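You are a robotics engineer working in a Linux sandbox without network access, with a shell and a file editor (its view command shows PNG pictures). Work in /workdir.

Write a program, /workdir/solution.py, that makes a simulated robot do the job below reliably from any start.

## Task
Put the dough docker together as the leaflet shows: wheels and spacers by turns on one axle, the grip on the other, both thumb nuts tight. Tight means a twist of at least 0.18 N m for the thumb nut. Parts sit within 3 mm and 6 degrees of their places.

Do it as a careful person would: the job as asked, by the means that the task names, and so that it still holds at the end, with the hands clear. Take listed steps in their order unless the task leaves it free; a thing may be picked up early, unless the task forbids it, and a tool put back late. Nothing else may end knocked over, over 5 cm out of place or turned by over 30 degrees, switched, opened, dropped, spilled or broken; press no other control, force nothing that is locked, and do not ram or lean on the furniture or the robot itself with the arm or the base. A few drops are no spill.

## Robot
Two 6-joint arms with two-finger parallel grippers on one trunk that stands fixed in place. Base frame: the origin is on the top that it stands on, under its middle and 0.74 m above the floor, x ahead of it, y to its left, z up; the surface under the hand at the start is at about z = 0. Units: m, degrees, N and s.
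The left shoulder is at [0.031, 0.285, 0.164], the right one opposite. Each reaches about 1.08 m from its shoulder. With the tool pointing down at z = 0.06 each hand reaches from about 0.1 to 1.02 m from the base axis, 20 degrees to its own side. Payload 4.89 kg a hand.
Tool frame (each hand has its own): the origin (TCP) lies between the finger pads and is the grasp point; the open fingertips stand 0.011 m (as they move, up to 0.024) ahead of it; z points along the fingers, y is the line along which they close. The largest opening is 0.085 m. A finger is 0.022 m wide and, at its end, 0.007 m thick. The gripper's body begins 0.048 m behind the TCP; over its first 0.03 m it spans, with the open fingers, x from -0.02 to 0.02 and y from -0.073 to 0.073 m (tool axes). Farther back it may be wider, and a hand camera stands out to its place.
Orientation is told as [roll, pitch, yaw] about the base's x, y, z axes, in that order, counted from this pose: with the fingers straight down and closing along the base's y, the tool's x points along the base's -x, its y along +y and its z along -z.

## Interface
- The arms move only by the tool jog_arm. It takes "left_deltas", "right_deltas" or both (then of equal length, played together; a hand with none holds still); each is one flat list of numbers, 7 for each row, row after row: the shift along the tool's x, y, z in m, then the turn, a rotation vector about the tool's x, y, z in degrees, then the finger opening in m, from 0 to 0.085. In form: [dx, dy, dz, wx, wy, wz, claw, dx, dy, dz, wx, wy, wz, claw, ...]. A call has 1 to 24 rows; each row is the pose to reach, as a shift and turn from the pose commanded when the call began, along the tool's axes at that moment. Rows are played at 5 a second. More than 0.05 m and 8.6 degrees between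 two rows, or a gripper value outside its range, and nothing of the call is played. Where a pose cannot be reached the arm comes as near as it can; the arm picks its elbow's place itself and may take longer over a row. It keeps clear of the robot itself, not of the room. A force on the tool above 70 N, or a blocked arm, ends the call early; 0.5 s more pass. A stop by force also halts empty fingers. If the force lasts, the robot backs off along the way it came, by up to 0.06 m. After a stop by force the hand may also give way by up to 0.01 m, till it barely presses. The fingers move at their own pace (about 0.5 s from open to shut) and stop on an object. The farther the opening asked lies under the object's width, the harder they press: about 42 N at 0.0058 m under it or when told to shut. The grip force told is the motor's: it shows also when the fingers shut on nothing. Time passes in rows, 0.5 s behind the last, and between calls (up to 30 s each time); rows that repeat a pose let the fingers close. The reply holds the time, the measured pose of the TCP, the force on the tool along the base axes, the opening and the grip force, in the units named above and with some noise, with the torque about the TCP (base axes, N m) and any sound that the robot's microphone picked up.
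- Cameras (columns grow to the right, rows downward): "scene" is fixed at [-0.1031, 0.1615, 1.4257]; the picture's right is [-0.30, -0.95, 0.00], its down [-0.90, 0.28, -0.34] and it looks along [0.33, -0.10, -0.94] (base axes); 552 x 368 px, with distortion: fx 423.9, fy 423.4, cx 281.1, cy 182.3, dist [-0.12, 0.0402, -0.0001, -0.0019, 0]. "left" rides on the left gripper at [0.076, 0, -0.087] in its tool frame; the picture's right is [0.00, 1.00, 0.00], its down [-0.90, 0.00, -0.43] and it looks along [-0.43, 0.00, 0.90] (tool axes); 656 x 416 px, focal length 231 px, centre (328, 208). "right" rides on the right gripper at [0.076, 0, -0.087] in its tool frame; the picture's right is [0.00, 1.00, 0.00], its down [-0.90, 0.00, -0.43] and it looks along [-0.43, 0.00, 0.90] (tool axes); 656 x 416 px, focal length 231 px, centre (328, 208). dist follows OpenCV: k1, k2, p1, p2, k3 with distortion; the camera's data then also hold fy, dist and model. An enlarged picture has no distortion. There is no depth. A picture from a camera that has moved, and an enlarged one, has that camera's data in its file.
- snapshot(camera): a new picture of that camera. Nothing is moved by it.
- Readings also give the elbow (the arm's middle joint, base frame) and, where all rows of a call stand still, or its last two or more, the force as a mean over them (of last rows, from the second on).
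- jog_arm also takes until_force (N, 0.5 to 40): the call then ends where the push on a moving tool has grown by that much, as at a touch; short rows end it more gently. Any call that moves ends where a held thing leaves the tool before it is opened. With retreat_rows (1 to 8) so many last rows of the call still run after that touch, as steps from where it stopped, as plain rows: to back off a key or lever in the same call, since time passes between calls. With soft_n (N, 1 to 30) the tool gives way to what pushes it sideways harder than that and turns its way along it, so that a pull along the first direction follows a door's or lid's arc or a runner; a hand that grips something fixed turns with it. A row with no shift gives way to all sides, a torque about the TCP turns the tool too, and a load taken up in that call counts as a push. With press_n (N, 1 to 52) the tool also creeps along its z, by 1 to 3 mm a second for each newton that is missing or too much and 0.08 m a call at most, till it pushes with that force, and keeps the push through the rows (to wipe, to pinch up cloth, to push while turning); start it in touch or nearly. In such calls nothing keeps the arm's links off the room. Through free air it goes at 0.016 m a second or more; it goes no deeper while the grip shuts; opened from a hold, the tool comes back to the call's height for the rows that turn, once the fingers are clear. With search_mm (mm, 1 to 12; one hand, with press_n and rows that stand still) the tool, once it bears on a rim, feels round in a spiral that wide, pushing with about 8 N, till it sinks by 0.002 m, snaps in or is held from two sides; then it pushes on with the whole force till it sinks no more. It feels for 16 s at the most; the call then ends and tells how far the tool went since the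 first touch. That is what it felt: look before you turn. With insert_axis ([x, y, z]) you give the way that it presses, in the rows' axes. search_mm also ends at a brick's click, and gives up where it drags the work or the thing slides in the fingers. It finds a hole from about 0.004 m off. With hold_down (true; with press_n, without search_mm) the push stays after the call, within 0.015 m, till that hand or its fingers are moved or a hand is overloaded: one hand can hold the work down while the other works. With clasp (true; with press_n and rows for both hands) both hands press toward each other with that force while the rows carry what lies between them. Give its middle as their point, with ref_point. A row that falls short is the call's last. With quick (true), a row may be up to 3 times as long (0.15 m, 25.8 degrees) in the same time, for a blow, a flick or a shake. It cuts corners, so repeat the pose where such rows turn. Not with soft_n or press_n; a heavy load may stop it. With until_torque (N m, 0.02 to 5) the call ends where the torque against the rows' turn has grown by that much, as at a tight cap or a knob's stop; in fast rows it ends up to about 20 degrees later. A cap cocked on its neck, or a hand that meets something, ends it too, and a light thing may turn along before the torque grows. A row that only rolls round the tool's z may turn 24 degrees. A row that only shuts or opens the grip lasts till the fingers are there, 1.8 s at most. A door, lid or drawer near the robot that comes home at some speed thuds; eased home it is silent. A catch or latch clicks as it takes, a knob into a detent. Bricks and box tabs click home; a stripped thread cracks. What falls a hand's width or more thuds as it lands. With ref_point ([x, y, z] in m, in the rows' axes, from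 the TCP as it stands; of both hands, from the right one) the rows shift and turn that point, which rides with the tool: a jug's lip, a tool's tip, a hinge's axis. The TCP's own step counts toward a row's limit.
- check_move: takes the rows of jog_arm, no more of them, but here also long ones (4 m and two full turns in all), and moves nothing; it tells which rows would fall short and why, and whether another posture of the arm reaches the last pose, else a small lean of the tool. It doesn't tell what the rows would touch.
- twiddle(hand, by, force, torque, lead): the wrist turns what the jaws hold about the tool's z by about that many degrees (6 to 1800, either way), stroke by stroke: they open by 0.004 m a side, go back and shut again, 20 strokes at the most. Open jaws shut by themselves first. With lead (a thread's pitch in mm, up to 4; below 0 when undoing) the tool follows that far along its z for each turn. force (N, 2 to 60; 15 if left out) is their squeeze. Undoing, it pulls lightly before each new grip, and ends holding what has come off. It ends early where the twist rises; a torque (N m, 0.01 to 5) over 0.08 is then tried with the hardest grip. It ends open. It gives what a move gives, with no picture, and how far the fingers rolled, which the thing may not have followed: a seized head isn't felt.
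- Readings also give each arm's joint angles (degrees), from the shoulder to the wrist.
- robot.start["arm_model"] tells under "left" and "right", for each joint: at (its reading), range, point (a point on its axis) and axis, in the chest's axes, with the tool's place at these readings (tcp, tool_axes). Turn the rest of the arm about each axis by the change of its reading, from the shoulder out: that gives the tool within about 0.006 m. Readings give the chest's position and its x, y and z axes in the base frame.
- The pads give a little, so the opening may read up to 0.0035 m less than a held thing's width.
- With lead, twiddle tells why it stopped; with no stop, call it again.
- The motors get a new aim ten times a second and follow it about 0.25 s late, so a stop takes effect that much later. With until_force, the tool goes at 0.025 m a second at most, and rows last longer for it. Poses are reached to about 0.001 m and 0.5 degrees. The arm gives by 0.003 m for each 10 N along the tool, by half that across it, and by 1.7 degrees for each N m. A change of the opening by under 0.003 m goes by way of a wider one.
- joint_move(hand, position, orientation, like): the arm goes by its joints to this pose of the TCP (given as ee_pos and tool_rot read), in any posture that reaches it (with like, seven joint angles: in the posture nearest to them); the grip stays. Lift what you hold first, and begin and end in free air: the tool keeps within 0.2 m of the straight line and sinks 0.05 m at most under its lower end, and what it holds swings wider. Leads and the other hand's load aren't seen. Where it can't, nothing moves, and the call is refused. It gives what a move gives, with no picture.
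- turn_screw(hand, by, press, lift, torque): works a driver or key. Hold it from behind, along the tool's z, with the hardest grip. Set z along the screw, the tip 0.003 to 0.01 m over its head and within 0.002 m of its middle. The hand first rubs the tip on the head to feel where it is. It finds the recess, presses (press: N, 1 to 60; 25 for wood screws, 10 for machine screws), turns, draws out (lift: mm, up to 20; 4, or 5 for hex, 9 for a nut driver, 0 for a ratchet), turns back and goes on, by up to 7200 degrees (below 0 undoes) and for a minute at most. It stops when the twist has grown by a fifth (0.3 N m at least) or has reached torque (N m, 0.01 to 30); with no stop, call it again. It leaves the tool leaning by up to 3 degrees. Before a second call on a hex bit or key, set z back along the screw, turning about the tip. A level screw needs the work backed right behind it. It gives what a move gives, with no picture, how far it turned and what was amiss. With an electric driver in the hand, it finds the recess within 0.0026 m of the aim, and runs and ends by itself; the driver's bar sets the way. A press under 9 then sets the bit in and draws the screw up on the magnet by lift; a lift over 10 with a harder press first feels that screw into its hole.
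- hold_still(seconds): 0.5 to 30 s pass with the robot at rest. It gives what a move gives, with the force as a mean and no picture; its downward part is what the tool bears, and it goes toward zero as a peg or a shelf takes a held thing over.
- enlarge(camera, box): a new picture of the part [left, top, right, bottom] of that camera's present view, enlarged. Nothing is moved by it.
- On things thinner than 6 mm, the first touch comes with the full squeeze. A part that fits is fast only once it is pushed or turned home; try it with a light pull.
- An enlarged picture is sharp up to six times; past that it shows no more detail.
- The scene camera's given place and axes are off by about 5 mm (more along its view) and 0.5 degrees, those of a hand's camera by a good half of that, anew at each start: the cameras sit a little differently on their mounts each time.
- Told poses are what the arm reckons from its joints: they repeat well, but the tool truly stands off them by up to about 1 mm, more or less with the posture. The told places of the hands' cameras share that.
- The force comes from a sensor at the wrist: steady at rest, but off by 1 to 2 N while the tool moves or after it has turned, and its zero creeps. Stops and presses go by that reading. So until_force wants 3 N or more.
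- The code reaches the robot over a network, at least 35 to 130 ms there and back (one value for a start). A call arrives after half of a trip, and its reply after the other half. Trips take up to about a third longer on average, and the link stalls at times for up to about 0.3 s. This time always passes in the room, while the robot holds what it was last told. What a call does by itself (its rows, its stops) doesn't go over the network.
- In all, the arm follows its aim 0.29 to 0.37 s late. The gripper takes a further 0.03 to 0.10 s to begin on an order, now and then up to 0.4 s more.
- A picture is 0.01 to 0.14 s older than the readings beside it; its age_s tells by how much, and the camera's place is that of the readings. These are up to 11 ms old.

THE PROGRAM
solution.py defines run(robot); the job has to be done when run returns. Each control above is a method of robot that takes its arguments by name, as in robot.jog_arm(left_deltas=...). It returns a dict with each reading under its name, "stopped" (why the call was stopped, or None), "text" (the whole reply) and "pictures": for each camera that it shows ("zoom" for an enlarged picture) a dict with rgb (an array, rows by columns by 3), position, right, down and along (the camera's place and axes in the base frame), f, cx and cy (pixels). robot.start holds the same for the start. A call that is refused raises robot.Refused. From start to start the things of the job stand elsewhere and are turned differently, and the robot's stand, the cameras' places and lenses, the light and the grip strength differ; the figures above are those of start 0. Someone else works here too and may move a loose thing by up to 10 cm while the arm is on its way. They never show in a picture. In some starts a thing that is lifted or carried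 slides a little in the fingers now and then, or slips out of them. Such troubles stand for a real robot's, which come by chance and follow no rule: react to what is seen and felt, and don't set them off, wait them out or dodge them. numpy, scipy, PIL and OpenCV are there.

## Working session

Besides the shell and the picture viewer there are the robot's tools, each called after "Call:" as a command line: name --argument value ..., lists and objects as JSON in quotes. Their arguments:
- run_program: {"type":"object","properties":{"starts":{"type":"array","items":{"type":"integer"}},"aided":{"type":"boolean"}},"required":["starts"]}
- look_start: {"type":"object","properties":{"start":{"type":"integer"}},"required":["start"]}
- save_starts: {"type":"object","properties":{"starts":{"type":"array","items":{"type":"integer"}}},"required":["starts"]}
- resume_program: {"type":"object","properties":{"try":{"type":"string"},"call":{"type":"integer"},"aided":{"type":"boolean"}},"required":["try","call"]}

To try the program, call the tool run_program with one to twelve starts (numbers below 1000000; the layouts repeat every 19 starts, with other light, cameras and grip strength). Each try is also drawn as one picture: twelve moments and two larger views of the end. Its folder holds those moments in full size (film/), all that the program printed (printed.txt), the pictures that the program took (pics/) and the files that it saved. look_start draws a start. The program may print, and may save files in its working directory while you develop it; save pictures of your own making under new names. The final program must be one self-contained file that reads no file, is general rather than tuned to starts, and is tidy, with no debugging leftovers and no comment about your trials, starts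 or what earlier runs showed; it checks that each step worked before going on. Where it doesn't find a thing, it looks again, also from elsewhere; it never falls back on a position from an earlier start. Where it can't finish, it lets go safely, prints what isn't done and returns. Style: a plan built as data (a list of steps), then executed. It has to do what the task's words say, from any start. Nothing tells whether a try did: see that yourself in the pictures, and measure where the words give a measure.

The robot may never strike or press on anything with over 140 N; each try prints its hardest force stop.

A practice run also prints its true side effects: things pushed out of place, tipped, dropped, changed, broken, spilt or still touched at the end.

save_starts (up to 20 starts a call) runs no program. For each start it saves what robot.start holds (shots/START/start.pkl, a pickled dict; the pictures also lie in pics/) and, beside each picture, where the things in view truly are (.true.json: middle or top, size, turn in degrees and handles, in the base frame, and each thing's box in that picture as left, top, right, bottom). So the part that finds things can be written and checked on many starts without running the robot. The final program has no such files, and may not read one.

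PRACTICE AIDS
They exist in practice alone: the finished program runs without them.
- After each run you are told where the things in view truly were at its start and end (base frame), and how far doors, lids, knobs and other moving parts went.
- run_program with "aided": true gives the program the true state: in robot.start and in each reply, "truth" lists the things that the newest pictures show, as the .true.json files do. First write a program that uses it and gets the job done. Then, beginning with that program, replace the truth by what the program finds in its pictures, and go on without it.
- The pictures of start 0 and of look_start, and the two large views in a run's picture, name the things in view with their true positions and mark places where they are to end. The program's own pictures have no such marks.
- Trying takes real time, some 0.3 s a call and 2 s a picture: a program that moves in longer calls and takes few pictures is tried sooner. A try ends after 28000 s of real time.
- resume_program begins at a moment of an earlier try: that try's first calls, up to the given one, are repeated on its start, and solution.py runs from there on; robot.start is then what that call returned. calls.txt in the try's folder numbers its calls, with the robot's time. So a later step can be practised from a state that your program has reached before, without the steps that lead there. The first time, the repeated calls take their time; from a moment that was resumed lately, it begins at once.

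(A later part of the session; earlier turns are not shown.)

Call:
run_program --starts '[95,96,97,99,100,101,102,103,104,106,111,113]' --aided true

```text
start 95: the program ran to its end; ended at 1687 s after 1022 calls; force stops 0; side effects: none; picture: runs/019_start95/film.png
truly, at the start (base frame, m): docker frame middle [0.251, 0.029, 0.063], turned -100.0 degrees; spiked wheel middle [0.293, 0.357, 0.02], turned 64.0 degrees; spacer middle [0.179, -0.15, 0.007], turned -137.0 degrees; spiked wheel middle [0.211, 0.171, 0.02], turned 73.0 degrees; spacer middle [0.3, -0.148, 0.019], turned 77.0 degrees; spiked wheel middle [0.39, 0.348, 0.02], turned -158.0 degrees; spacer middle [0.146, -0.092, 0.007], turned 116.0 degrees; spiked wheel middle [0.346, 0.178, 0.02], turned 5.0 degrees; wooden grip middle [0.326, -0.348, 0.014], turned -1.0 degrees; side plate middle [0.44, -0.165, 0.027], turned -90.0 degrees; thumb nut middle [0.382, -0.098, 0.02], turned -129.0 degrees; thumb nut middle [0.389, -0.145, 0.02], turned -78.0 degrees; dough docker leaflet middle [0.605, 0.03, 0.133], turned -90.0 degrees; drying board middle [0.355, -0.18, 0.019], turned -90.0 degrees; drying board middle [0.339, 0.254, 0.006], turned -95.0 degrees; rack foot middle [0.645, 0.45, 0.013], turned -90.0 degrees
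truly, at the end (base frame, m): docker frame middle [0.239, 0.03, 0.063], turned -90.0 degrees; spiked wheel middle [0.239, 0.077, 0.071], turned 30.0 degrees; spacer middle [0.239, 0.077, 0.085], turned -139.0 degrees; spiked wheel middle [0.239, 0.077, 0.042], turned 90.0 degrees; spiked wheel middle [0.239, 0.077, 0.013], turned 165.0 degrees; spiked wheel middle [0.239, 0.077, 0.1], turned -14.0 degrees; wooden grip middle [0.24, -0.018, 0.057], turned -21.0 degrees; side plate middle [0.239, 0.03, 0.112], turned -90.0 degrees; thumb nut middle [0.239, -0.018, 0.122], turned -166.0 degrees; thumb nut middle [0.239, 0.078, 0.122], turned 10.0 degrees; drying board middle [0.339, 0.254, 0.006], turned -95.0 degrees; rack foot middle [0.645, 0.45, 0.013], turned -90.0 degrees; drying board middle [0.355, -0.18, 0.019], turned -90.0 degrees
170 slide on: wheel, wheel axle, 63 mm up: the wheel has been moved
316 slide on: grip, grip axle, 5 mm up: the fingers met something on their way to the grip
410 slide on: grip, grip axle, 5 mm up: the fingers met something on their way to the grip
658 screw on: nut, grip axle, 114 mm up: the nut is not where it was
729 screw on: nut, grip axle, 114 mm up: the frame is not where it was
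778 screw on: nut, grip axle, 114 mm up: the nut is not where it was
825 screw on: nut, grip axle, 114 mm up: no way to grasp the nut
833 screw on: nut, grip axle, 114 mm up: the nut is not where it was
1022 end after 11 steps; sim 1687 cpu 493 real 3694

start 96: the program ran to its end; ended at 1027 s after 600 calls; force stops 0; side effects: none; picture: runs/019_start96/film.png
truly, at the start (base frame, m): docker frame middle [0.215, 0.055, 0.063], turned 164.0 degrees; spiked wheel middle [0.235, 0.356, 0.016], turned 176.0 degrees; spacer middle [0.163, -0.107, 0.01], turned -64.0 degrees; spiked wheel middle [0.125, 0.208, 0.008], turned 49.0 degrees; spacer middle [0.221, -0.166, 0.019], turned -88.0 degrees; spiked wheel middle [0.352, 0.252, 0.02], turned 114.0 degrees; spacer middle [0.113, -0.171, 0.007], turned 168.0 degrees; spiked wheel middle [0.313, 0.158, 0.02], turned -122.0 degrees; wooden grip middle [0.404, -0.25, 0.064], turned 17.0 degrees; side plate middle [0.391, -0.147, 0.027], turned -88.0 degrees; thumb nut middle [0.333, -0.073, 0.02], turned 83.0 degrees; thumb nut middle [0.282, -0.173, 0.02], turned 8.0 degrees; dough docker leaflet middle [0.554, 0.039, 0.133], turned -88.0 degrees; drying board middle [0.291, 0.237, 0.006], turned -99.0 degrees; rack foot middle [0.595, 0.45, 0.013], turned -90.0 degrees; drying board middle [0.306, -0.165, 0.019], turned -88.0 degrees
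truly, at the end (base frame, m): docker frame middle [0.218, 0.052, 0.063], turned 166.0 degrees; spiked wheel middle [0.264, 0.04, 0.1], turned 132.0 degrees; spacer middle [0.264, 0.041, 0.085], turned -81.0 degrees; spiked wheel middle [0.264, 0.041, 0.071], turned 154.0 degrees; spacer middle [0.264, 0.04, 0.027], turned -50.0 degrees; spiked wheel middle [0.264, 0.04, 0.042], turned 6.0 degrees; spacer middle [0.264, 0.041, 0.056], turned 64.0 degrees; spiked wheel middle [0.264, 0.04, 0.013], turned -59.0 degrees; wooden grip middle [0.171, 0.064, 0.057], turned 66.0 degrees; side plate middle [0.217, 0.052, 0.112], turned 166.0 degrees; thumb nut middle [0.171, 0.064, 0.122], turned 85.0 degrees; thumb nut middle [0.264, 0.04, 0.122], turned -52.0 degrees; rack foot middle [0.595, 0.45, 0.013], turned -90.0 degrees; drying board middle [0.291, 0.237, 0.006], turned -99.0 degrees; drying board middle [0.306, -0.165, 0.019], turned -88.0 degrees
323 screw on: nut, wheel axle, 114 mm up: the right hand was stopped: stopped in row 1 (right hand): the held thing left the tool; the commanded pose is now the measured one
589 OVER 0.29 0.38 0.38 0.41 0.43 0.36 0.41 0.39 0.35 0.17 0.28 0.25 0.21 0.12 0.26 0.32 0.39 0.48 0.53 0.51
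600 end after 11 steps; sim 1027 cpu 205 real 2989

start 97: the program ran to its end; ended at 1123 s after 673 calls; force stops 0; side effects: none; picture: runs/019_start97/film.png
truly, at the start (base frame, m): spiked wheel middle [0.168, 0.346, 0.015], turned 127.0 degrees; spacer middle [0.279, 0.111, 0.007], turned 73.0 degrees; spiked wheel middle [0.23, 0.242, 0.02], turned -79.0 degrees; spacer middle [0.255, -0.173, 0.019], turned -20.0 degrees; spiked wheel middle [0.348, 0.421, 0.008], turned -135.0 degrees; spacer middle [0.242, -0.239, 0.019], turned -1.0 degrees; spiked wheel middle [0.326, 0.219, 0.02], turned -9.0 degrees; wooden grip middle [0.393, -0.236, 0.064], turned 135.0 degrees; side plate middle [0.394, -0.134, 0.027], turned -91.0 degrees; thumb nut middle [0.355, 0.005, 0.008], turned 9.0 degrees; thumb nut middle [0.304, -0.156, 0.02], turned 94.0 degrees; dough docker leaflet middle [0.557, 0.106, 0.133], turned -92.0 degrees; rack foot middle [0.595, 0.5, 0.013], turned -90.0 degrees; drying board middle [0.305, 0.29, 0.006], turned -90.0 degrees
truly, at the end (base frame, m): docker frame middle [0.101, 0.121, 0.063], turned -95.0 degrees; spiked wheel middle [0.104, 0.168, 0.1], turned 149.0 degrees; spiked wheel middle [0.104, 0.168, 0.042], turned -76.0 degrees; spiked wheel middle [0.105, 0.168, 0.071], turned 131.0 degrees; spiked wheel middle [0.104, 0.168, 0.013], turned -21.0 degrees; wooden grip middle [0.097, 0.073, 0.057], turned 42.0 degrees; side plate middle [0.101, 0.12, 0.112], turned -95.0 degrees; thumb nut middle [0.105, 0.168, 0.122], turned 16.0 degrees; thumb nut middle [0.097, 0.073, 0.122], turned 25.0 degrees; drying board middle [0.305, 0.29, 0.006], turned -90.0 degrees; rack foot middle [0.595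, 0.5, 0.013], turned -90.0 degrees; drying board middle [0.309, -0.147, 0.019], turned -91.0 degrees
214 slide on: wheel, wheel axle, 92 mm up: the docker has been moved
367 screw on: nut, wheel axle, 114 mm up: no way to set the nut on
673 end after 11 steps; sim 1123 cpu 232 real 3482

start 99: the simulator could not run this start; take another

start 100: the program ran to its end; ended at 932 s after 561 calls; force stops 0; side effects: none; picture: runs/019_start100/film.png
truly, at the start (base frame, m): docker frame middle [0.316, 0.039, 0.063], turned -66.0 degrees; spiked wheel middle [0.096, 0.259, 0.008], turned 12.0 degrees; spacer middle [0.165, 0.023, 0.007], turned 85.0 degrees; spiked wheel middle [0.18, 0.192, 0.02], turned -79.0 degrees; spacer middle [0.128, -0.091, 0.018], turned -3.0 degrees; spiked wheel middle [0.276, 0.327, 0.02], turned 62.0 degrees; spacer middle [0.093, -0.226, 0.007], turned -162.0 degrees; spiked wheel middle [0.321, 0.204, 0.02], turned -72.0 degrees; wooden grip middle [0.199, -0.255, 0.064], turned -11.0 degrees; side plate middle [0.333, -0.176, 0.027], turned -92.0 degrees; thumb nut middle [0.214, -0.057, 0.008], turned 26.0 degrees; thumb nut middle [0.202, -0.187, 0.02], turned -77.0 degrees; dough docker leaflet middle [0.497, 0.021, 0.133], turned -90.0 degrees; rack foot middle [0.545, 0.45, 0.013], turned -90.0 degrees; drying board middle [0.248, -0.188, 0.019], turned -92.0 degrees; drying board middle [0.255, 0.24, 0.006], turned -90.0 degrees
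truly, at the end (base frame, m): docker frame middle [0.321, 0.042, 0.063], turned -66.0 degrees; spiked wheel middle [0.302, 0.086, 0.1], turned 58.0 degrees; spiked wheel middle [0.302, 0.086, 0.071], turned -76.0 degrees; spiked wheel middle [0.302, 0.086, 0.013], turned 69.0 degrees; spiked wheel middle [0.302, 0.086, 0.042], turned -62.0 degrees; wooden grip middle [0.341, -0.002, 0.057], turned -20.0 degrees; side plate middle [0.322, 0.042, 0.112], turned -66.0 degrees; thumb nut middle [0.341, -0.002, 0.122], turned -42.0 degrees; thumb nut middle [0.302, 0.086, 0.122], turned 57.0 degrees; rack foot middle [0.545, 0.45, 0.013], turned -90.0 degrees; drying board middle [0.255, 0.24, 0.006], turned -90.0 degrees; drying board middle [0.248, -0.188, 0.019], turned -92.0 degrees
561 end after 11 steps; sim 932 cpu 166 real 2909

start 101: the program ran to its end; ended at 959 s after 589 calls; force stops 0; side effects: none; picture: runs/019_start101/film.png
truly, at the start (base frame, m): docker frame middle [0.421, 0.036, 0.063], turned -143.0 degrees; spiked wheel middle [0.289, 0.368, 0.015], turned 59.0 degrees; spacer middle [0.132, -0.083, 0.007], turned -118.0 degrees; spiked wheel middle [0.234, 0.216, 0.02], turned 157.0 degrees; spacer middle [0.17, -0.03, 0.007], turned -1.0 degrees; spiked wheel middle [0.412, 0.331, 0.02], turned -167.0 degrees; spiked wheel middle [0.411, 0.155, 0.02], turned 100.0 degrees; wooden grip middle [0.311, -0.248, 0.064], turned 162.0 degrees; side plate middle [0.44, -0.165, 0.027], turned -90.0 degrees; thumb nut middle [0.332, -0.056, 0.008], turned -81.0 degrees; thumb nut middle [0.325, -0.137, 0.02], turned -147.0 degrees; dough docker leaflet middle [0.605, 0.03, 0.133], turned -90.0 degrees; drying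 board middle [0.343, 0.252, 0.006], turned -93.0 degrees; rack foot middle [0.645, 0.45, 0.013], turned -90.0 degrees
truly, at the end (base frame, m): docker frame middle [0.419, 0.034, 0.063], turned -147.0 degrees; spiked wheel middle [0.459, 0.061, 0.1], turned 81.0 degrees; spiked wheel middle [0.459, 0.061, 0.042], turned 108.0 degrees; spacer middle [0.459, 0.061, 0.027], turned 90.0 degrees; spiked wheel middle [0.459, 0.061, 0.071], turned 112.0 degrees; spiked wheel middle [0.459, 0.061, 0.013], turned 18.0 degrees; wooden grip middle [0.379, 0.008, 0.057], turned -165.0 degrees; side plate middle [0.419, 0.034, 0.111], turned -147.0 degrees; thumb nut middle [0.459, 0.061, 0.122], turned -117.0 degrees; thumb nut middle [0.379, 0.008, 0.122], turned 119.0 degrees; drying board middle [0.343, 0.252, 0.006], turned -93.0 degrees; rack foot middle [0.645, 0.45, 0.013], turned -90.0 degrees; drying board middle [0.355, -0.18, 0.019], turned -90.0 degrees
199 slide on: spacer, wheel axle, 79 mm up: no way to set the spacer on
223 slide on: spacer, wheel axle, 79 mm up: no way to set the spacer on
589 end after 11 steps; sim 959 cpu 186 real 3012

start 102: the program ran to its end; ended at 1248 s after 796 calls; force stops 0; side effects: none; picture: runs/019_start102/film.png
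truly, at the start (base frame, m): docker frame middle [0.198, 0.032, 0.063], turned 59.0 degrees; spiked wheel middle [0.207, 0.247, 0.02], turned -120.0 degrees; spacer middle [0.07, -0.03, 0.007], turned -22.0 degrees; spiked wheel middle [0.158, 0.159, 0.016], turned -99.0 degrees; spacer middle [0.07, -0.186, 0.007], turned -124.0 degrees; spiked wheel middle [0.385, 0.281, 0.02], turned -151.0 degrees; spacer middle [0.133, -0.212, 0.007], turned -128.0 degrees; spiked wheel middle [0.337, 0.162, 0.02], turned -110.0 degrees; wooden grip middle [0.334, -0.372, 0.014], turned -171.0 degrees; side plate middle [0.382, -0.179, 0.027], turned -87.0 degrees; thumb nut middle [0.261, -0.138, 0.02], turned -73.0 degrees; thumb nut middle [0.251, -0.195, 0.02], turned 41.0 degrees; dough docker leaflet middle [0.555, 0.03, 0.133], turned -90.0 degrees; drying board middle [0.302, 0.243, 0.006], turned -97.0 degrees
truly, at the end (base frame, m): docker frame middle [0.194, 0.033, 0.063], turned 56.0 degrees; spiked wheel middle [0.168, -0.007, 0.042], turned -122.0 degrees; spiked wheel middle [0.168, -0.007, 0.1], turned -118.0 degrees; spiked wheel middle [0.168, -0.007, 0.071], turned -178.0 degrees; spiked wheel middle [0.167, -0.007, 0.013], turned -124.0 degrees; wooden grip middle [0.221, 0.073, 0.057], turned -68.0 degrees; side plate middle [0.194, 0.033, 0.112], turned 56.0 degrees; thumb nut middle [0.221, 0.072, 0.122], turned -72.0 degrees; thumb nut middle [0.168, -0.007, 0.122], turned 96.0 degrees; drying board middle [0.302, 0.243, 0.006], turned -97.0 degrees; rack foot middle [0.595, 0.45, 0.013], turned -90.0 degrees; drying board middle [0.298, -0.198, 0.019], turned -87.0 degrees
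250 slide on: grip, grip axle, 5 mm up: the fingers met something on their way to the grip
304 slide on: grip, grip axle, 5 mm up: the fingers met something on their way to the grip
358 slide on: grip, grip axle, 5 mm up: the fingers met something on their way to the grip
785 OVER 0.17 0.16 0.11 0.07 0.2 0.27 0.31 0.23 0.24 0.23 0.16 0.17 0.15 0.12 0.09 0.21 0.28 0.31 0.23 0.22
796 end after 11 steps; sim 1248 cpu 277 real 3575

start 103: the simulator could not run this start; take another

start 104: the program ran to its end; ended at 745 s after 404 calls; force stops 0; side effects: none; picture: runs/019_start104/film.png
truly, at the start (base frame, m): docker frame middle [0.158, 0.06, 0.063], turned -14.0 degrees; spiked wheel middle [0.278, 0.422, 0.01], turned 171.0 degrees; spacer middle [0.313, 0.083, 0.007], turned 124.0 degrees; spiked wheel middle [0.271, 0.21, 0.02], turned 79.0 degrees; spacer middle [0.309, 0.026, 0.007], turned 147.0 degrees; spiked wheel middle [0.358, 0.39, 0.016], turned -24.0 degrees; spacer middle [0.246, -0.166, 0.019], turned -166.0 degrees; spiked wheel middle [0.379, 0.228, 0.02], turned -70.0 degrees; wooden grip middle [0.33, -0.18, 0.064], turned 39.0 degrees; side plate middle [0.434, -0.11, 0.027], turned -86.0 degrees; thumb nut middle [0.355, -0.062, 0.02], turned -172.0 degrees; thumb nut middle [0.335, -0.125, 0.02], turned -86.0 degrees; dough docker leaflet middle [0.606, 0.084, 0.133], turned -88.0 degrees; drying board middle [0.342, 0.283, 0.006], turned -100.0 degrees; drying board middle [0.35, -0.131, 0.019], turned -86.0 degrees; rack foot middle [0.645, 0.5, 0.013], turned -90.0 degrees
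truly, at the end (base frame, m): docker frame middle [0.158, 0.059, 0.063], turned -18.0 degrees; spiked wheel middle [0.112, 0.074, 0.071], turned 148.0 degrees; spiked wheel middle [0.112, 0.073, 0.042], turned 88.0 degrees; spiked wheel middle [0.112, 0.073, 0.1], turned -47.0 degrees; spiked wheel middle [0.112, 0.074, 0.013], turned -90.0 degrees; wooden grip middle [0.204, 0.045, 0.057], turned 6.0 degrees; side plate middle [0.158, 0.059, 0.112], turned -18.0 degrees; thumb nut middle [0.355, -0.062, 0.02], turned -172.0 degrees; thumb nut middle [0.112, 0.073, 0.122], turned 7.0 degrees; drying board middle [0.342, 0.283, 0.006], turned -100.0 degrees; rack foot middle [0.645, 0.5, 0.013], turned -90.0 degrees; drying board middle [0.351, -0.131, 0.019], turned -86.0 degrees
394 screw on: nut, wheel axle, 114 mm up: the right hand finds no way aside
397 screw on: nut, wheel axle, 114 mm up: the right hand finds no way aside
398 screw on: nut, wheel axle, 114 mm up: the right hand finds no way aside
398 screw on: nut, wheel axle, 114 mm up: the right hand finds no way aside
398 screw on: nut, wheel axle, 114 mm up: the right hand finds no way aside
398 screw on: nut, wheel axle, 114 mm up: the right hand finds no way aside
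404 NOT done, screw on: nut, wheel axle, 114 mm up
404 NOT done, screw on: nut, grip axle, 114 mm up
404 end after 9 steps; sim 745 cpu 316 real 2365

start 106: the program ran to its end; ended at 920 s after 559 calls; force stops 0; side effects: none; picture: runs/019_start106/film.png
truly, at the start (base frame, m): docker frame middle [0.265, 0.037, 0.063], turned 171.0 degrees; spiked wheel middle [0.215, 0.34, 0.011], turned -157.0 degrees; spacer middle [0.224, -0.108, 0.012], turned 24.0 degrees; spiked wheel middle [0.191, 0.208, 0.008], turned 176.0 degrees; spiked wheel middle [0.359, 0.379, 0.008], turned 16.0 degrees; spacer middle [0.193, -0.258, 0.007], turned -83.0 degrees; spiked wheel middle [0.386, 0.289, 0.02], turned -147.0 degrees; wooden grip middle [0.317, -0.218, 0.064], turned 59.0 degrees; side plate middle [0.445, -0.147, 0.027], turned -87.0 degrees; thumb nut middle [0.302, -0.049, 0.008], turned -123.0 degrees; thumb nut middle [0.366, -0.151, 0.02], turned 33.0 degrees; dough docker leaflet middle [0.605, 0.027, 0.133], turned -89.0 degrees; drying board middle [0.363, 0.249, 0.006], turned -91.0 degrees; drying board middle [0.361, -0.166, 0.019], turned -87.0 degrees; rack foot middle [0.645, 0.45, 0.013], turned -90.0 degrees
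truly, at the end (base frame, m): docker frame middle [0.259, 0.038, 0.063], turned 162.0 degrees; spiked wheel middle [0.305, 0.023, 0.1], turned -73.0 degrees; spiked wheel middle [0.305, 0.023, 0.042], turned -121.0 degrees; spiked wheel middle [0.305, 0.023, 0.071], turned 2.0 degrees; spiked wheel middle [0.305, 0.024, 0.013], turned -108.0 degrees; wooden grip middle [0.214, 0.052, 0.057], turned 42.0 degrees; side plate middle [0.259, 0.038, 0.112], turned 162.0 degrees; thumb nut middle [0.305, 0.023, 0.122], turned -84.0 degrees; thumb nut middle [0.214, 0.053, 0.122], turned 21.0 degrees; drying board middle [0.363, 0.249, 0.006], turned -91.0 degrees; rack foot middle [0.645, 0.45, 0.013], turned -90.0 degrees; drying board middle [0.361, -0.166, 0.019], turned -87.0 degrees
559 end after 11 steps; sim 920 cpu 173 real 2811

start 111: the program ran to its end; ended at 1235 s after 743 calls; force stops 0; side effects: none; picture: runs/019_start111/film.png
truly, at the start (base frame, m): docker frame middle [0.377, 0.113, 0.063], turned 1.0 degrees; spiked wheel middle [0.244, 0.392, 0.02], turned -75.0 degrees; spacer middle [0.231, -0.011, 0.019], turned -176.0 degrees; spiked wheel middle [0.205, 0.223, 0.008], turned 73.0 degrees; spacer middle [0.254, -0.057, 0.019], turned -97.0 degrees; spiked wheel middle [0.342, 0.392, 0.02], turned -50.0 degrees; spacer middle [0.226, -0.149, 0.019], turned 92.0 degrees; spiked wheel middle [0.35, 0.268, 0.02], turned -75.0 degrees; wooden grip middle [0.433, -0.243, 0.014], turned -2.0 degrees; side plate middle [0.424, -0.065, 0.027], turned -97.0 degrees; thumb nut middle [0.313, 0.032, 0.02], turned -153.0 degrees; thumb nut middle [0.366, -0.061, 0.02], turned -105.0 degrees; dough docker leaflet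 middle [0.606, 0.122, 0.133], turned -89.0 degrees; drying board middle [0.338, -0.069, 0.019], turned -97.0 degrees; drying board middle [0.338, 0.34, 0.006], turned -72.0 degrees; rack foot middle [0.645, 0.55, 0.013], turned -90.0 degrees
truly, at the end (base frame, m): docker frame middle [0.377, 0.115, 0.063], turned -4.0 degrees; spiked wheel middle [0.329, 0.119, 0.071], turned -31.0 degrees; spiked wheel middle [0.329, 0.119, 0.042], turned 89.0 degrees; spiked wheel middle [0.329, 0.119, 0.013], turned -50.0 degrees; spiked wheel middle [0.329, 0.12, 0.1], turned -107.0 degrees; wooden grip middle [0.425, 0.112, 0.057], turned 70.0 degrees; side plate middle [0.377, 0.116, 0.112], turned -4.0 degrees; thumb nut middle [0.329, 0.119, 0.122], turned -119.0 degrees; thumb nut middle [0.425, 0.112, 0.122], turned -99.0 degrees; drying board middle [0.338, 0.34, 0.006], turned -72.0 degrees; rack foot middle [0.645, 0.55, 0.013], turned -90.0 degrees
294 slide on: grip, grip axle, 5 mm up: the fingers met something on their way to the grip
388 slide on: grip, grip axle, 5 mm up: the fingers met something on their way to the grip
728 OVER 0.35 0.35 0.32 0.29 0.25 0.23 0.22 0.19 0.15 0.13 0.23 0.35 0.37 0.31 0.25 0.26 0.24 0.17 0.18 0.13
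743 end after 11 steps; sim 1235 cpu 331 real 3218

start 113: the program did not end by itself; ended at 414 s after 275 calls; force stops 0; side effects: none; picture: runs/019_start113/film.png
truly, at the start (base frame, m): docker frame middle [0.375, 0.16, 0.063], turned -48.0 degrees; spiked wheel middle [0.225, 0.442, 0.016], turned -71.0 degrees; spacer middle [0.259, 0.004, 0.019], turned -136.0 degrees; spiked wheel middle [0.232, 0.311, 0.02], turned -164.0 degrees; spacer middle [0.258, -0.126, 0.019], turned 14.0 degrees; spiked wheel middle [0.381, 0.428, 0.02], turned -131.0 degrees; spacer middle [0.174, -0.194, 0.007], turned 143.0 degrees; spiked wheel middle [0.371, 0.3, 0.02], turned -60.0 degrees; wooden grip middle [0.394, -0.175, 0.064], turned 133.0 degrees; side plate middle [0.44, -0.065, 0.027], turned -90.0 degrees; thumb nut middle [0.288, 0.03, 0.012], turned -156.0 degrees; thumb nut middle [0.33, -0.024, 0.02], turned -62.0 degrees; dough docker leaflet middle [0.607, 0.13, 0.133], turned -92.0 degrees; drying board middle [0.354, 0.349, 0.006], turned -93.0 degrees; drying board middle [0.355, -0.08, 0.019], turned -90.0 degrees; rack foot middle [0.645, 0.55, 0.013], turned -90.0 degrees
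truly, at the end (base frame, m): docker frame middle [0.375, 0.16, 0.063], turned -47.0 degrees; spiked wheel middle [0.225, 0.442, 0.016], turned -71.0 degrees; spacer middle [0.342, 0.195, 0.027], turned -138.0 degrees; spiked wheel middle [0.342, 0.196, 0.013], turned -154.0 degrees; spacer middle [0.258, -0.126, 0.019], turned 14.0 degrees; spiked wheel middle [0.342, 0.195, 0.042], turned -152.0 degrees; spacer middle [0.342, 0.196, 0.056], turned 136.0 degrees; spiked wheel middle [0.342, 0.196, 0.071], turned -62.0 degrees; wooden grip middle [0.394, -0.175, 0.064], turned 133.0 degrees; side plate middle [0.44, -0.065, 0.027], turned -90.0 degrees; thumb nut middle [0.288, 0.03, 0.012], turned -156.0 degrees; thumb nut middle [0.33, -0.024, 0.02], turned -62.0 degrees; drying board middle [0.355, -0.08, 0.019], turned -90.0 degrees; drying board middle [0.354, 0.349, 0.006], turned -93.0 degrees; rack foot middle [0.645, 0.55, 0.013], turned -90.0 degrees; dough docker leaflet middle [0.607, 0.13, 0.133], turned -92.0 degrees
31 slide on: wheel, wheel axle, 5 mm up: the wheel has been moved
```

```bash
cd /workdir; ls runs | tail -12; ls runs/019_start113; tail -12 runs/019_start113/log.txt | cut -c1-200; tail -5 runs/019_start113/printed.txt; tail -4 runs/019_start113/calls.txt | cut -c1-200; free -m; echo; grep -v "docker [12]" runs/019_start104/log.txt | tail -42 | cut -c1-210
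```

```text
019_start100
019_start101
019_start102
019_start103
019_start104
019_start106
019_start111
019_start113
019_start95
019_start96
019_start97
019_start99
calls.txt
film
film.png
log.txt
pics
printed.txt
solution.py
[234 356s] docker 1 [374.4 160.2   1.6] yaw -46.7 n 179 m 0.73 err [-0.6  0.2  1.1] ttilt 0
[234 356s] on axle [0.  0.2 0. ] tilt 0.2 m 0.86
[234 356s] >>> done, slide on: spacer, wheel axle, 50 mm up
[245 371s] inspect left wheel [421.7 315.1  20.3] tilt 0 yaw 1.4 m 0.84 err [0.7 0.1 0.3] ttilt 0
[253 383s] took left lean 0 from vertical 0 opening 57.1 grip 25.8
[256 386s] docker 1 [374.9 160.9   1.2] yaw -47.1 n 283 m 0.72 err [-0.1  0.9  0.7] ttilt 0
[259 388s] in hand shift [ 0.4 -0.2 -0.4] turn [ 0.  -0.1  0.1] m 0.63
[260 388s] docker 2 [374.9 160.8   0.4] yaw -47.1 n 227 m 0.75 err [-0.1  0.8 -0.1] ttilt 0
[263 397s] felt down to 63.7 short [-0.3 -0.1  1.7] F [ 1.2 -0.1  0.3] touch
[266 400s] docker 1 [374.5 160.5   0.7] yaw -47.0 n 99 m 0.73 err [-0.5  0.5  0.2] ttilt 0
[266 400s] on axle [-0.   0.2 -0.4] tilt 0.5 m 0.54
[266 400s] >>> done, slide on: wheel, wheel axle, 63 mm up
31 slide on: wheel, wheel axle, 5 mm up: the wheel has been moved
272 411.1 s enlarge
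273 411.8 s check_move
274 413.6 s jog_arm
275 413.7 s enlarge
               total        used        free      shared  buff/cache   available
Mem:            3984         283        3791          13          66        3701
Swap:              0           0           0

[347 567s] roll 100 other F [-0.5  0.1  0.3] [111.4  72.  146.6] yaw 26.3 F [-0.9  2.   2.7] T [-52. -14.   5.] open 25.9  [('do', [0.158, 0.058, 0.063], -17.0), ('th', [0.112, 0.072, 0.127], -169.0)]
[348 569s] roll 100 other F [-0.4  0.1  0.2] [111.4  71.9 146.4] yaw -73.7 F [0.6 2.9 3. ] T [-37.   9.   5.] open 25.9  [('do', [0.158, 0.058, 0.063], -17.0), ('th', [0.112, 0.072, 0.126], 91.0)]
[349 574s] roll -300 other F [-0.5  0.4  0.2] [111.3  71.9 146. ] yaw -133.9 F [ 0.1 -2.2 -2.3] T [31.  1. -2.] open 40.3  [('do', [0.158, 0.059, 0.063], -17.0), ('th', [0.112, 0.072, 0.126], 91.0)]
[352 579s] roll 100 other F [-0.6  0.   0.2] [111.1  72.  145.9] yaw 126.6 F [0.6 0.  0.3] T [3. 5. 3.] open 25.9  [('do', [0.158, 0.058, 0.063], -17.0), ('th', [0.112, 0.072, 0.126], -9.0)]
[353 581s] roll 100 other F [-0.5 -0.4  0.2] [111.2  72.  145.7] yaw 26.6 F [0.3 2.2 2.8] T [-52.  -1.   4.] open 25.9  [('do', [0.158, 0.058, 0.063], -17.0), ('th', [0.112, 0.072, 0.126], -109.0)]
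[354 583s] roll 100 other F [-0.5  0.3  0. ] [111.2  71.9 145.4] yaw -73.5 F [-0.8  1.9  2.8] T [-32.   5.   6.] open 25.9  [('do', [0.158, 0.058, 0.063], -17.0), ('th', [0.112, 0.072, 0.125], 151.0)]
[355 588s] roll -300 other F [-0.7  0.1  0.3] [111.3  72.  144.9] yaw -133.5 F [-0.7 -2.2 -2.1] T [29. -7. -2.] open 40.3  [('do', [0.158, 0.058, 0.063], -17.0), ('th', [0.112, 0.072, 0.125], 151.0)]
[358 593s] roll 100 other F [-0.9 -0.4  0. ] [111.2  72.  144.8] yaw 126.4 F [ 0.3  0.5 -0.6] T [-3.  2.  1.] open 25.9  [('do', [0.158, 0.058, 0.063], -17.0), ('th', [0.112, 0.072, 0.125], 51.0)]
[359 595s] roll 100 other F [-0.5 -0.8  0.2] [111.3  71.7 144.6] yaw 26.3 F [-0.8  2.4  2.9] T [-57. -13.   5.] open 25.9  [('do', [0.158, 0.058, 0.063], -17.0), ('th', [0.112, 0.072, 0.125], -49.0)]
[360 597s] roll 100 other F [-0.4 -0.9  0.3] [111.   71.3 144.3] yaw -73.5 F [0.5 2.4 3.6] T [-44.  12.   4.] open 25.9  [('do', [0.158, 0.058, 0.063], -17.0), ('th', [0.112, 0.072, 0.125], -149.0)]
[361 602s] roll -300 other F [-0.5 -0.1  0.2] [110.8  71.5 144.5] yaw -133.8 F [ 0.9 -2.1 -2.1] T [29. 15. -3.] open 40.3  [('do', [0.158, 0.058, 0.063], -17.0), ('th', [0.112, 0.072, 0.125], -149.0)]
[364 606s] roll 100 other F [-0.5 -0.3  0.2] [111.1  71.6 144.4] yaw 126.7 F [0.9 0.3 0. ] T [-2. 11.  3.] open 25.9  [('do', [0.158, 0.058, 0.063], -16.0), ('th', [0.112, 0.072, 0.124], 111.0)]
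[365 609s] roll 100 other F [-0.7 -0.1  0.1] [111.1  71.6 144.1] yaw 26.7 F [0.  2.6 2.8] T [-30.   2.   4.] open 25.9  [('do', [0.158, 0.058, 0.063], -16.0), ('th', [0.112, 0.072, 0.124], 11.0)]
[366 611s] roll 100 other F [-0.8 -0.1  0.2] [111.2  71.7 143.8] yaw -73.2 F [0.1 2.1 2.6] T [-26.  -5.   4.] open 25.9  [('do', [0.158, 0.058, 0.063], -16.0), ('th', [0.112, 0.072, 0.124], -89.0)]
[367 615s] roll -300 other F [-0.8 -0.1 -0.1] [111.2  71.9 143.6] yaw -133.1 F [-0.7 -2.6 -2.8] T [36. -8. -3.] open 40.3  [('do', [0.158, 0.058, 0.063], -16.0), ('th', [0.112, 0.072, 0.124], -89.0)]
[370 620s] roll 100 other F [-0.8  0.1  0.5] [111.3  71.9 143.5] yaw 126.9 F [ 0.3 -0.7  0.1] T [6. 3. 2.] open 25.9  [('do', [0.158, 0.058, 0.063], -16.0), ('th', [0.112, 0.072, 0.124], 171.0)]
[371 622s] roll 100 other F [-0.6 -0.4  0.2] [111.   71.7 143.2] yaw 26.6 F [-0.2  1.6  2.8] T [-21.  -5.   6.] open 25.9  [('do', [0.158, 0.058, 0.063], -17.0), ('th', [0.112, 0.072, 0.123], 71.0)]
[372 625s] roll 100 other F [-0.6 -0.6  0. ] [111.3  72.  142.9] yaw -73.2 F [-0.1  2.3  3. ] T [-33. -11.   5.] open 25.9  [('do', [0.158, 0.058, 0.063], -17.0), ('th', [0.112, 0.072, 0.123], -29.0)]
[373 629s] roll -300 other F [-0.5 -0.2  0.2] [111.1  72.  142.6] yaw -133.5 F [ 0.  -2.3 -2.3] T [32.  3. -3.] open 40.3  [('do', [0.158, 0.058, 0.063], -17.0), ('th', [0.112, 0.072, 0.123], -29.0)]
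[376 634s] roll 100 other F [-1.2 -0.5  0.4] [111.   71.8 143.3] yaw 127.0 F [-0.3  0.5 -0.2] T [-7. -5.  2.] open 25.9  [('do', [0.158, 0.058, 0.063], -17.0), ('th', [0.112, 0.072, 0.123], -129.0)]
[377 636s] roll 100 other F [-0.9 -0.4  0.1] [111.1  71.8 143. ] yaw 27.0 F [0.  1.5 2.7] T [-21.  -6.   5.] open 25.9  [('do', [0.158, 0.058, 0.063], -17.0), ('th', [0.112, 0.072, 0.122], 131.0)]
[378 638s] roll 100 other F [-0.9 -0.4  0.2] [111.1  71.9 143. ] yaw -72.6 F [-0.4  2.8  3.2] T [-36.  -9.  15.] open 25.9  [('do', [0.158, 0.058, 0.063], -17.0), ('th', [0.112, 0.072, 0.122], 31.0)]
[379 643s] roll -300 other F [-0.9 -0.1  0.4] [111.1  71.4 142.6] yaw -133.1 F [-0.5 -1.7 -2.5] T [24. -5. -3.] open 40.3  [('do', [0.158, 0.058, 0.063], -17.0), ('th', [0.112, 0.072, 0.122], 31.0)]
[382 647s] roll 100 other F [0.3 1.2 0.2] [111.6  71.8 143.5] yaw -142.9 F [-0.8 -0.9  0.4] T [-10.  -1. -16.] open 25.9 STOP [('do', [0.158, 0.059, 0.063], -16.0), ('th', [0.112, 0.072, 0.122], 22.0)]
[383 649s] roll 0 other F [0.1 0.6 0. ] [111.7  72.1 143.6] yaw -141.5 F [ 0.1  0.5 -0.4] T [-8.  1.  0.] open 40.3  [('do', [0.158, 0.059, 0.063], -16.0), ('th', [0.112, 0.072, 0.122], 23.0)]
[386 653s] roll 3 other F [-1.3 -1.3  0.5] [111.1  72.3 143.6] yaw -145.9 F [ 0.4  1.9 -0.1] T [-2. -5. 18.] open 25.9  [('do', [0.158, 0.059, 0.063], -17.0), ('th', [0.112, 0.073, 0.122], 20.0)]
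[387 654s] roll 3 other F [-1.  -1.4  0.4] [111.2  72.5 143.6] yaw -148.6 F [ 0.7  1.2 -0.6] T [-1.  3. 22.] open 25.9  [('do', [0.158, 0.059, 0.063], -17.0), ('th', [0.112, 0.073, 0.122], 17.0)]
[388 655s] roll 3 other F [-1.2 -1.7  0.9] [111.3  72.5 143.6] yaw -151.7 F [ 0.6  2.  -0.8] T [ -2. -12.  26.] open 25.9  [('do', [0.158, 0.059, 0.063], -17.0), ('th', [0.112, 0.073, 0.122], 14.0)]
[389 656s] roll 3 other F [-1.4 -2.5  1.1] [111.2  72.2 143.6] yaw -154.6 F [-0.6  3.6 -0.5] T [-1. -3. 31.] open 25.9  [('do', [0.158, 0.059, 0.063], -17.0), ('th', [0.112, 0.073, 0.122], 12.0)]
[390 658s] roll 3 other F [-1.4 -2.4  0.3] [111.3  72.9 143.7] yaw -157.7 F [ 0.7  2.2 -0.9] T [-1.  2. 31.] open 25.9  [('do', [0.158, 0.059, 0.063], -18.0), ('th', [0.112, 0.073, 0.122], 9.0)]
[391 659s] roll 3 other F [-1.3 -2.9  0.5] [111.1  72.7 143.7] yaw -160.3 F [-0.8  3.9 -0.6] T [ 0. -6. 34.] open 26.5  [('do', [0.158, 0.059, 0.063], -18.0), ('th', [0.112, 0.073, 0.122], 7.0)]
[391 659s] WRUNG True 0.34
[394 662s] on axle [-0.4 -0.3 -2.3] tilt 1.3 m 0.68
[394 662s] >>> screw on: nut, wheel axle, 114 mm up: the right hand finds no way aside
[397 676s] >>> screw on: nut, wheel axle, 114 mm up: the right hand finds no way aside
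[398 703s] >>> screw on: nut, wheel axle, 114 mm up: the right hand finds no way aside
[398 703s] >>> screw on: nut, wheel axle, 114 mm up: the right hand finds no way aside
[398 703s] >>> screw on: nut, wheel axle, 114 mm up: the right hand finds no way aside
[398 703s] >>> screw on: nut, wheel axle, 114 mm up: the right hand finds no way aside
[404 745s] >>> NOT done, screw on: nut, wheel axle, 114 mm up
[404 745s] >>> NOT done, screw on: nut, grip axle, 114 mm up
[404 745s] >>> end after 9 steps; sim 745 cpu 316 real 2365
```

```bash
cd /workdir && for s in 95 96 97 100 101 102 104 106 111; do echo == $s; grep -h "WRUNG\|team\|SOUND\|SEARCH\|CHECK" runs/019_start$s/log.txt | cut -c1-170; done
```

```text
== 95
[157 227s] CHECK left hand would fall short: row 3 (row 3: the arm would meet the robot's body; short by 0.006 m and 0.0 degrees; another posture of the arm reaches the l
[158 227s] CHECK left hand would fall short: row 3 (row 3: the arm would meet the robot's body; short by 0.006 m and 0.0 degrees; another posture of the arm reaches the l
[159 227s] CHECK left hand would fall short: row 3 (row 3: the arm would meet the robot's body; short by 0.006 m and 0.0 degrees; another posture of the arm reaches the l
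[160 227s] CHECK left hand would fall short: row 4 (row 4: the arm would meet the robot's body; short by 0.006 m and 0.0 degrees; another posture of the arm reaches the l
[161 227s] CHECK left hand would fall short: row 4 (row 4: the arm would meet the robot's body; short by 0.006 m and 0.0 degrees; another posture of the arm reaches the l
[162 227s] CHECK left hand would fall short: row 5 (row 5: the arm would meet the robot's body; short by 0.006 m and 0.0 degrees; another posture of the arm reaches the l
[163 227s] CHECK left hand would fall short: row 5 (row 5: the arm would meet the robot's body; short by 0.006 m and 0.0 degrees; another posture of the arm reaches the l
[164 227s] CHECK left hand would fall short: row 5 (row 5: the arm would meet the robot's body; short by 0.006 m and 0.0 degrees; another posture of the arm reaches the l
[165 227s] CHECK left hand would fall short: row 6 (row 6: the arm would meet the robot's body; short by 0.006 m and 0.0 degrees; another posture of the arm reaches the l
[166 227s] CHECK left hand would fall short: row 6 (row 6: the arm would meet the robot's body; short by 0.006 m and 0.0 degrees; another posture of the arm reaches the l
[167 227s] CHECK left hand would fall short: row 7 (row 7: the arm would meet the robot's body; short by 0.006 m and 0.0 degrees; another posture of the arm reaches the l
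[586 926s] team left 120 -208 hold [241.3 -28.7  51.4] v 45 open 29.9 F [-0.1 -0.2  0.5]
[644 1046s] WRUNG True 0.31
[726 1185s] SEARCH to 118.7 [240.1 -18.1 126.7] F [ 0.6 -4.2  5.5] {'stopped': None, 'clock': 1185.3, "right joints allow a turn about the tool's z of": [130.0, -220.0], 
[923 1511s] team right 216 -112 hold [241.1  85.   46.6] v 60 open 58.4 F [ 0.2 -0.2  0.2]
[1000 1651s] WRUNG False 0.38
[1009 1664s] WRUNG True 0.34
== 96
[140 212s] SEARCH to 51.1 [263.9  41.9  57.6] F [-0.8 -0.1  0.3] {'stopped': 'stopped in row 2 (right hand): it sank and bears again, or is held from two sides; the comma
[238 356s] SEARCH to 91.9 [265.   40.9  99.9] F [-1.5  2.3  7.6] {'stopped': None, 'clock': 356.1, "left joints allow a turn about the tool's z of": [130.0, -220.0], 'the
[300 492s] SEARCH to 110.3 [216.2  46.9 112.8] F [ 0.8 -1.1  3.8] {'stopped': None, 'clock': 492.2, "right joints allow a turn about the tool's z of": [110.0, -230.0], 't
[320 525s] SOUND heard thud
[400 674s] team right 216 -112 hold [161.1  57.5  80.4] v 45 open 29.3 F [-0.1 -0.2  0. ]
[464 797s] WRUNG True 0.35
[510 871s] team left 112 -216 hold [270.9  35.9  46.6] v 60 open 58.7 F [ 0.  -0.4  4.4]
[569 987s] WRUNG True 0.31
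== 97
[179 297s] SEARCH to 63.4 [ 99.8 168.3  71.4] F [2.8 0.5 5.6] {'stopped': None, 'clock': 296.6, "left joints allow a turn about the tool's z of": [220.0, -130.0], 'the le
[408 666s] team left 112 -216 hold [107.3  64.7  48.7] v 60 open 29.7 F [0.  0.2 0. ]
[468 788s] WRUNG True 0.33
[514 858s] team right 232 -96 hold [110.2 172.5  46.6] v 60 open 57.5 F [0.  0.1 0.5]
[534 892s] WRUNG False 0.01
[545 912s] WRUNG False 0.02
[556 931s] WRUNG False 0.00
[567 950s] WRUNG False 0.01
[578 969s] WRUNG False 0.01
[590 990s] WRUNG False 0.02
[601 1010s] WRUNG False 0.02
[612 1029s] WRUNG False 0.02
[623 1049s] WRUNG False 0.03
[634 1068s] WRUNG False 0.04
[660 1102s] WRUNG True 0.40
== 100
[320 458s] SEARCH to 118.3 [295.4  84.  126.3] F [-2.1  0.   6.6] {'stopped': None, 'clock': 458.1, "right joints allow a turn about the tool's z of": [310.0, -30.0], 'th
[332 523s] team left 128 -200 hold [346.1  -9.2  51.4] v 45 open 29.0 F [ 0.  -0.2  1. ]
[403 660s] WRUNG True 0.23
[447 734s] team right 208 -120 hold [302.6  93.4  46.6] v 60 open 58.4 F [0.  0.  0.6]
[524 878s] WRUNG False 0.32
[550 912s] WRUNG True 0.20
== 101
[266 374s] CHECK left hand would fall short: row 3, 4, 6 (row 3: the arm would meet the robot's body; short by 0.004 m and 5.0 degrees; no clear posture reaches the last 
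[382 583s] team left 136 -192 hold [371.1   3.2  51.4] v 45 open 29.1 F [ 0.2  0.8 -0.1]
[457 723s] WRUNG True 0.46
[501 798s] team right 200 -128 hold [461.8  68.8  75.6] v 60 open 57.9 F [-0.1  0.  -0.1]
[578 938s] WRUNG True 0.42
== 102
[500 766s] team right 224 -104 hold [224.2  84.9  48.7] v 60 open 30.0 F [0.5 0.7 0.1]
[520 800s] WRUNG False 0.02
[531 818s] WRUNG False 0.03
[542 837s] WRUNG False 0.06
[553 856s] WRUNG False 0.01
[564 874s] WRUNG False 0.03
[575 893s] WRUNG False -0.01
[586 911s] WRUNG False 0.02
[597 930s] WRUNG False 0.02
[609 951s] WRUNG False 0.02
[620 970s] WRUNG False 0.03
[646 1002s] WRUNG True 0.12
[690 1071s] team left 120 -208 hold [171.2 -14.6  46.6] v 60 open 58.8 F [ 0.2  0.6 -0.2]
[765 1207s] WRUNG True 0.20
== 104
[315 462s] SEARCH to 118.9 [110.   71.7 126.9] F [ 1.7 -2.8  6.7] {'stopped': None, 'clock': 462.2, "right joints allow a turn about the tool's z of": [270.0, -70.0], 'th
[327 513s] team right 232 -96 hold [212.8  44.9  51.4] v 45 open 29.5 F [-0.2 -0.4  0.2]
[391 659s] WRUNG True 0.34
== 106
[91 142s] CHECK left hand would fall short: row 3 (row 3: the arm would meet the robot's body; short by 0.01 m and 0.0 degrees; another posture of the arm reaches the las
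[92 142s] CHECK left hand would fall short: row 3 (row 3: the arm would meet the robot's body; short by 0.01 m and 0.0 degrees; another posture of the arm reaches the las
[93 142s] CHECK left hand would fall short: row 3 (row 3: the arm would meet the robot's body; short by 0.01 m and 0.0 degrees; another posture of the arm reaches the las
[94 142s] CHECK left hand would fall short: row 4 (row 4: the arm would meet the robot's body; short by 0.01 m and 0.0 degrees; another posture of the arm reaches the las
[95 142s] CHECK left hand would fall short: row 6 (row 6: the arm would meet the robot's body; short by 0.01 m and 0.0 degrees; another posture of the arm reaches the las
[96 142s] CHECK left hand would fall short: row 6 (row 6: the arm would meet the robot's body; short by 0.01 m and 0.0 degrees; another posture of the arm reaches the las
[97 142s] CHECK left hand would fall short: row 4 (row 4: the arm would meet the robot's body; short by 0.007 m and 0.0 degrees; another posture of the arm reaches the la
[100 152s] CHECK left hand would fall short: row 2 (row 2: the arm would meet the robot's body; short by 0.01 m and 0.0 degrees; another posture of the arm reaches the la
[101 152s] CHECK left hand would fall short: row 4 (row 4: the arm would meet the robot's body; short by 0.007 m and 0.0 degrees; another posture of the arm reaches the l
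[104 158s] CHECK left hand would fall short: row 5 (row 5: the arm would meet the robot's body; short by 0.006 m and 0.0 degrees; another posture of the arm reaches the l
[105 158s] CHECK left hand would fall short: row 5 (row 5: the arm would meet the robot's body; short by 0.006 m and 0.0 degrees; another posture of the arm reaches the l
[349 505s] team right 208 -120 hold [204.8  48.6  51.4] v 45 open 29.1 F [ 0.5 -1.3  2.5]
[426 660s] WRUNG True 0.24
[463 735s] SEARCH to 120.0 [211.9  47.8 128. ] F [ 0.  -1.9  6.7] {'stopped': None, 'clock': 735.4, "right joints allow a turn about the tool's z of": [60.0, -280.0], 'th
[473 761s] team left 112 -216 hold [311.1  20.   46.6] v 60 open 58.8 F [-0.6  0.   4.3]
[548 900s] WRUNG True 0.21
== 111
[244 352s] SEARCH to 78.5 [327.5 112.9  85. ] F [-0.6  0.1  1. ] {'stopped': 'stopped in row 2 (right hand): it sank and bears again, or is held from two sides; the comma
[528 854s] team right 216 -112 hold [427.9 127.2  48.7] v 60 open 28.9 F [-0.2  0.   0.3]
[591 978s] WRUNG True 0.33
[637 1052s] CHECK left hand would fall short: row 3, 4 (row 3: the arm would meet the robot's body; short by 0.005 m and 0.0 degrees; another posture of the arm reaches t
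[644 1063s] team right 208 -120 hold [320.8 119.1  46.6] v 60 open 58.9 F [ 0.3 -0.1  3. ]
[708 1187s] WRUNG True 0.34
```

```bash
cd /workdir && for s in 99 103; do wc -l runs/019_start$s/log.txt; tail -n 3 runs/019_start$s/log.txt | cut -c1-200; cat runs/019_start$s/printed.txt | tail -n 5; ls runs/019_start$s/pics | tail -n 2; done; ls runs/019_start111/film runs/019_start111/pics | head -40 | tr '\n' ' '; cat lg.py; sed -n 288,298p runs/019_start111/calls.txt
```

```text
77 runs/019_start99/log.txt
[285 426s] took right lean 0 from vertical 0 opening 0.0 grip 19.2
[287 429s] STOP stopped in row 1 (right hand): the held thing left the tool; the commanded pose is now the measured one
[287 429s] >>> slide on: side plate, axles, 109 mm up: the right hand was stopped: stopped in row 1 (right hand): the held thing left the tool; the commanded pose is now the measured one
287 slide on: side plate, axles, 109 mm up: the right hand was stopped: stopped in row 1 (right hand): the held thing left the tool; the commanded pose is now the measured one
367_right.json
367_right.png
52 runs/019_start103/log.txt
[228 359s] >>> done, slide on: wheel, wheel axle, 63 mm up
[237 372s] inspect right spacer [268.8 -93.9  10.5] tilt 91 yaw -12.1 m 0.86 err [-0.2  0.1  0.5] ttilt 90
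[245 383s] >>> slide on: spacer, wheel axle, 79 mm up: the fingers did not shut on the spacer
93 slide on: wheel, wheel axle, 34 mm up: the wheel has been moved
245 slide on: spacer, wheel axle, 79 mm up: the fingers did not shut on the spacer
319_right.json
319_right.png
runs/019_start111/film: 00_0s.png 01_50s.png 02_115s.png 03_145s.png 04_206s.png 05_257s.png 06_361s.png 07_460s.png 08_700s.png 09_865s.png 10_1132s.png 11_1235s.png  runs/019_start111/pics: 000_left.json 000_left.png 000_right.json 000_right.png 000_scene.json 000_scene.png 003_left.json 003_left.png 004_right.json 004_right.png 007_left.json 007_left.png 008_right.json 008_right.png 010_left.json 010_left.png 011_right.json 011_right.png 014_left.json 014_left.png 015_right.json 015_right.png 017_left.json 017_left.png 018_right.json from dv import *
def picture(run):
    calls=[int(l.split()[0]) for l in open(run+'/calls.txt') if 'snapshot' in l or 'enlarge' in l]
    files=sorted((f for f in glob.glob(run+'/pics/*.png') if '/000_' not in f),key=lambda f:int(f.split('/')[-1].split('_')[0]))
    table=dict(zip(calls[::-1],files[::-1]))
    def get(call): return cv2.imread(table[call])[:,:,::-1].copy()
    return get
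def entries(run): return pickle.load(open(run+'/dev.pkl','rb'))['log']
def opened(run,e):
    pics=picture(run); o={k:(unplain(v,pics) if isinstance(v,tuple) else v) for k,v in e.items()}
    if e['kind']=='docker': o['thing'].shape=assembled(o['fitted'])
    return o
def rawview(run,call,like):
    pic=json.load(open(glob.glob(f'{run}/pics/{call:03d}_*.json')[0])); return pic
def tile(v,things,solids,text,w=490):
    im=draw(v,things,solids,scale=w/v.rgb.shape[1],text=text); return cv2.resize(im,(w,int(w*416/656)))
if __name__=='__main__':
    ims=[]
    for a in sys.argv[1:]:
        run,calls=a.split(':'); run=glob.glob('runs/'+run.replace('_','_start'))[0]; L=entries(run)
        for c in eval('['+calls+']'):
            E=[e for e in L if e['call']==c]
            if not E: im=cv2.resize(picture(run)(c)[:,:,::-1],(490,310),interpolation=cv2.INTER_AREA); cv2.putText(im,f'{run[-2:]} {c} raw',(3,14),0,.45,(0,255,255)); ims.append(im)
            for e in E:
                o=opened(run,e); v=o['views'][-1]
                ims.append(tile(v,[o['thing']],o['solids'],f"{run[-2:]} {c} {e['kind']} n{len(v.outline(o['thing'],o['solids'])[0])} m{match(o['thing'],[v],o['solids']):.2f}"))
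    sheet(ims,3)
288 428.1 s jog_arm
289 428.7 s enlarge
290 436.6 s check_move
291 441.8 s jog_arm
292 442.1 s enlarge
293 444.5 s jog_arm
294 446.0 s jog_arm
295 447.8 s jog_arm
296 450.4 s jog_arm
297 451.1 s check_move
298 455.0 s jog_arm
```

```bash
cd /workdir && ls -l --time-style=full-iso runs/019_start{99,103,113}/log.txt runs/019_start99/pics/367_right.png runs/019_start103/pics/319_right.png runs/019_start113/pics/27* | awk '{print $7,$9}'; tail -n 8 runs/019_start99/log.txt | cut -c1-200; tail -n 6 runs/019_start103/log.txt | cut -c1-200; python3 lg.py 019_111:289,292,386,440 019_102:248,356
```

```text
13:48:01.533547480 runs/019_start103/log.txt
00:00:00.000000000 runs/019_start103/pics/319_right.png
13:49:21.884057011 runs/019_start113/log.txt
00:00:00.000000000 runs/019_start113/pics/272_zoom.json
00:00:00.000000000 runs/019_start113/pics/272_zoom.png
00:00:00.000000000 runs/019_start113/pics/275_zoom.json
00:00:00.000000000 runs/019_start113/pics/275_zoom.png
13:49:01.656677457 runs/019_start99/log.txt
00:00:00.000000000 runs/019_start99/pics/367_right.png
[267 403s] felt down to 6.7 short [-0.  -0.   2.7] F [-0.3  0.3  0.4] touch
[270 406s] docker 1 [444.6  36.7   0.3] yaw 94.8 n 237 m 0.64 err [-0.4  0.7 -0.2] ttilt 0
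[270 406s] on axle [-0.1 -0.2  0.7] tilt 0.1 m 0.79
[270 406s] >>> done, slide on: grip, grip axle, 5 mm up
[277 412s] inspect right side plate [ 441.1 -152.1   27.2] tilt 0 yaw -89.2 m 0.93 err [ 0.1 -0.1  0.2] ttilt 0
[285 426s] took right lean 0 from vertical 0 opening 0.0 grip 19.2
[287 429s] STOP stopped in row 1 (right hand): the held thing left the tool; the commanded pose is now the measured one
[287 429s] >>> slide on: side plate, axles, 109 mm up: the right hand was stopped: stopped in row 1 (right hand): the held thing left the tool; the commanded pose is now the measured one
[225 356s] felt down to 62.6 short [0.3 0.1 0.7] F [ 0.2 -0.3  2.4] 
[228 359s] docker 1 [306.7 -39.1   0. ] yaw -1.4 n 95 m 0.76 err [-0.3 -0.1 -0.5] ttilt 0
[228 359s] on axle [ 0.  -0.1 -0.9] tilt 0.8 m 0.57
[228 359s] >>> done, slide on: wheel, wheel axle, 63 mm up
[237 372s] inspect right spacer [268.8 -93.9  10.5] tilt 91 yaw -12.1 m 0.86 err [-0.2  0.1  0.5] ttilt 90
[245 383s] >>> slide on: spacer, wheel axle, 79 mm up: the fingers did not shut on the spacer
```

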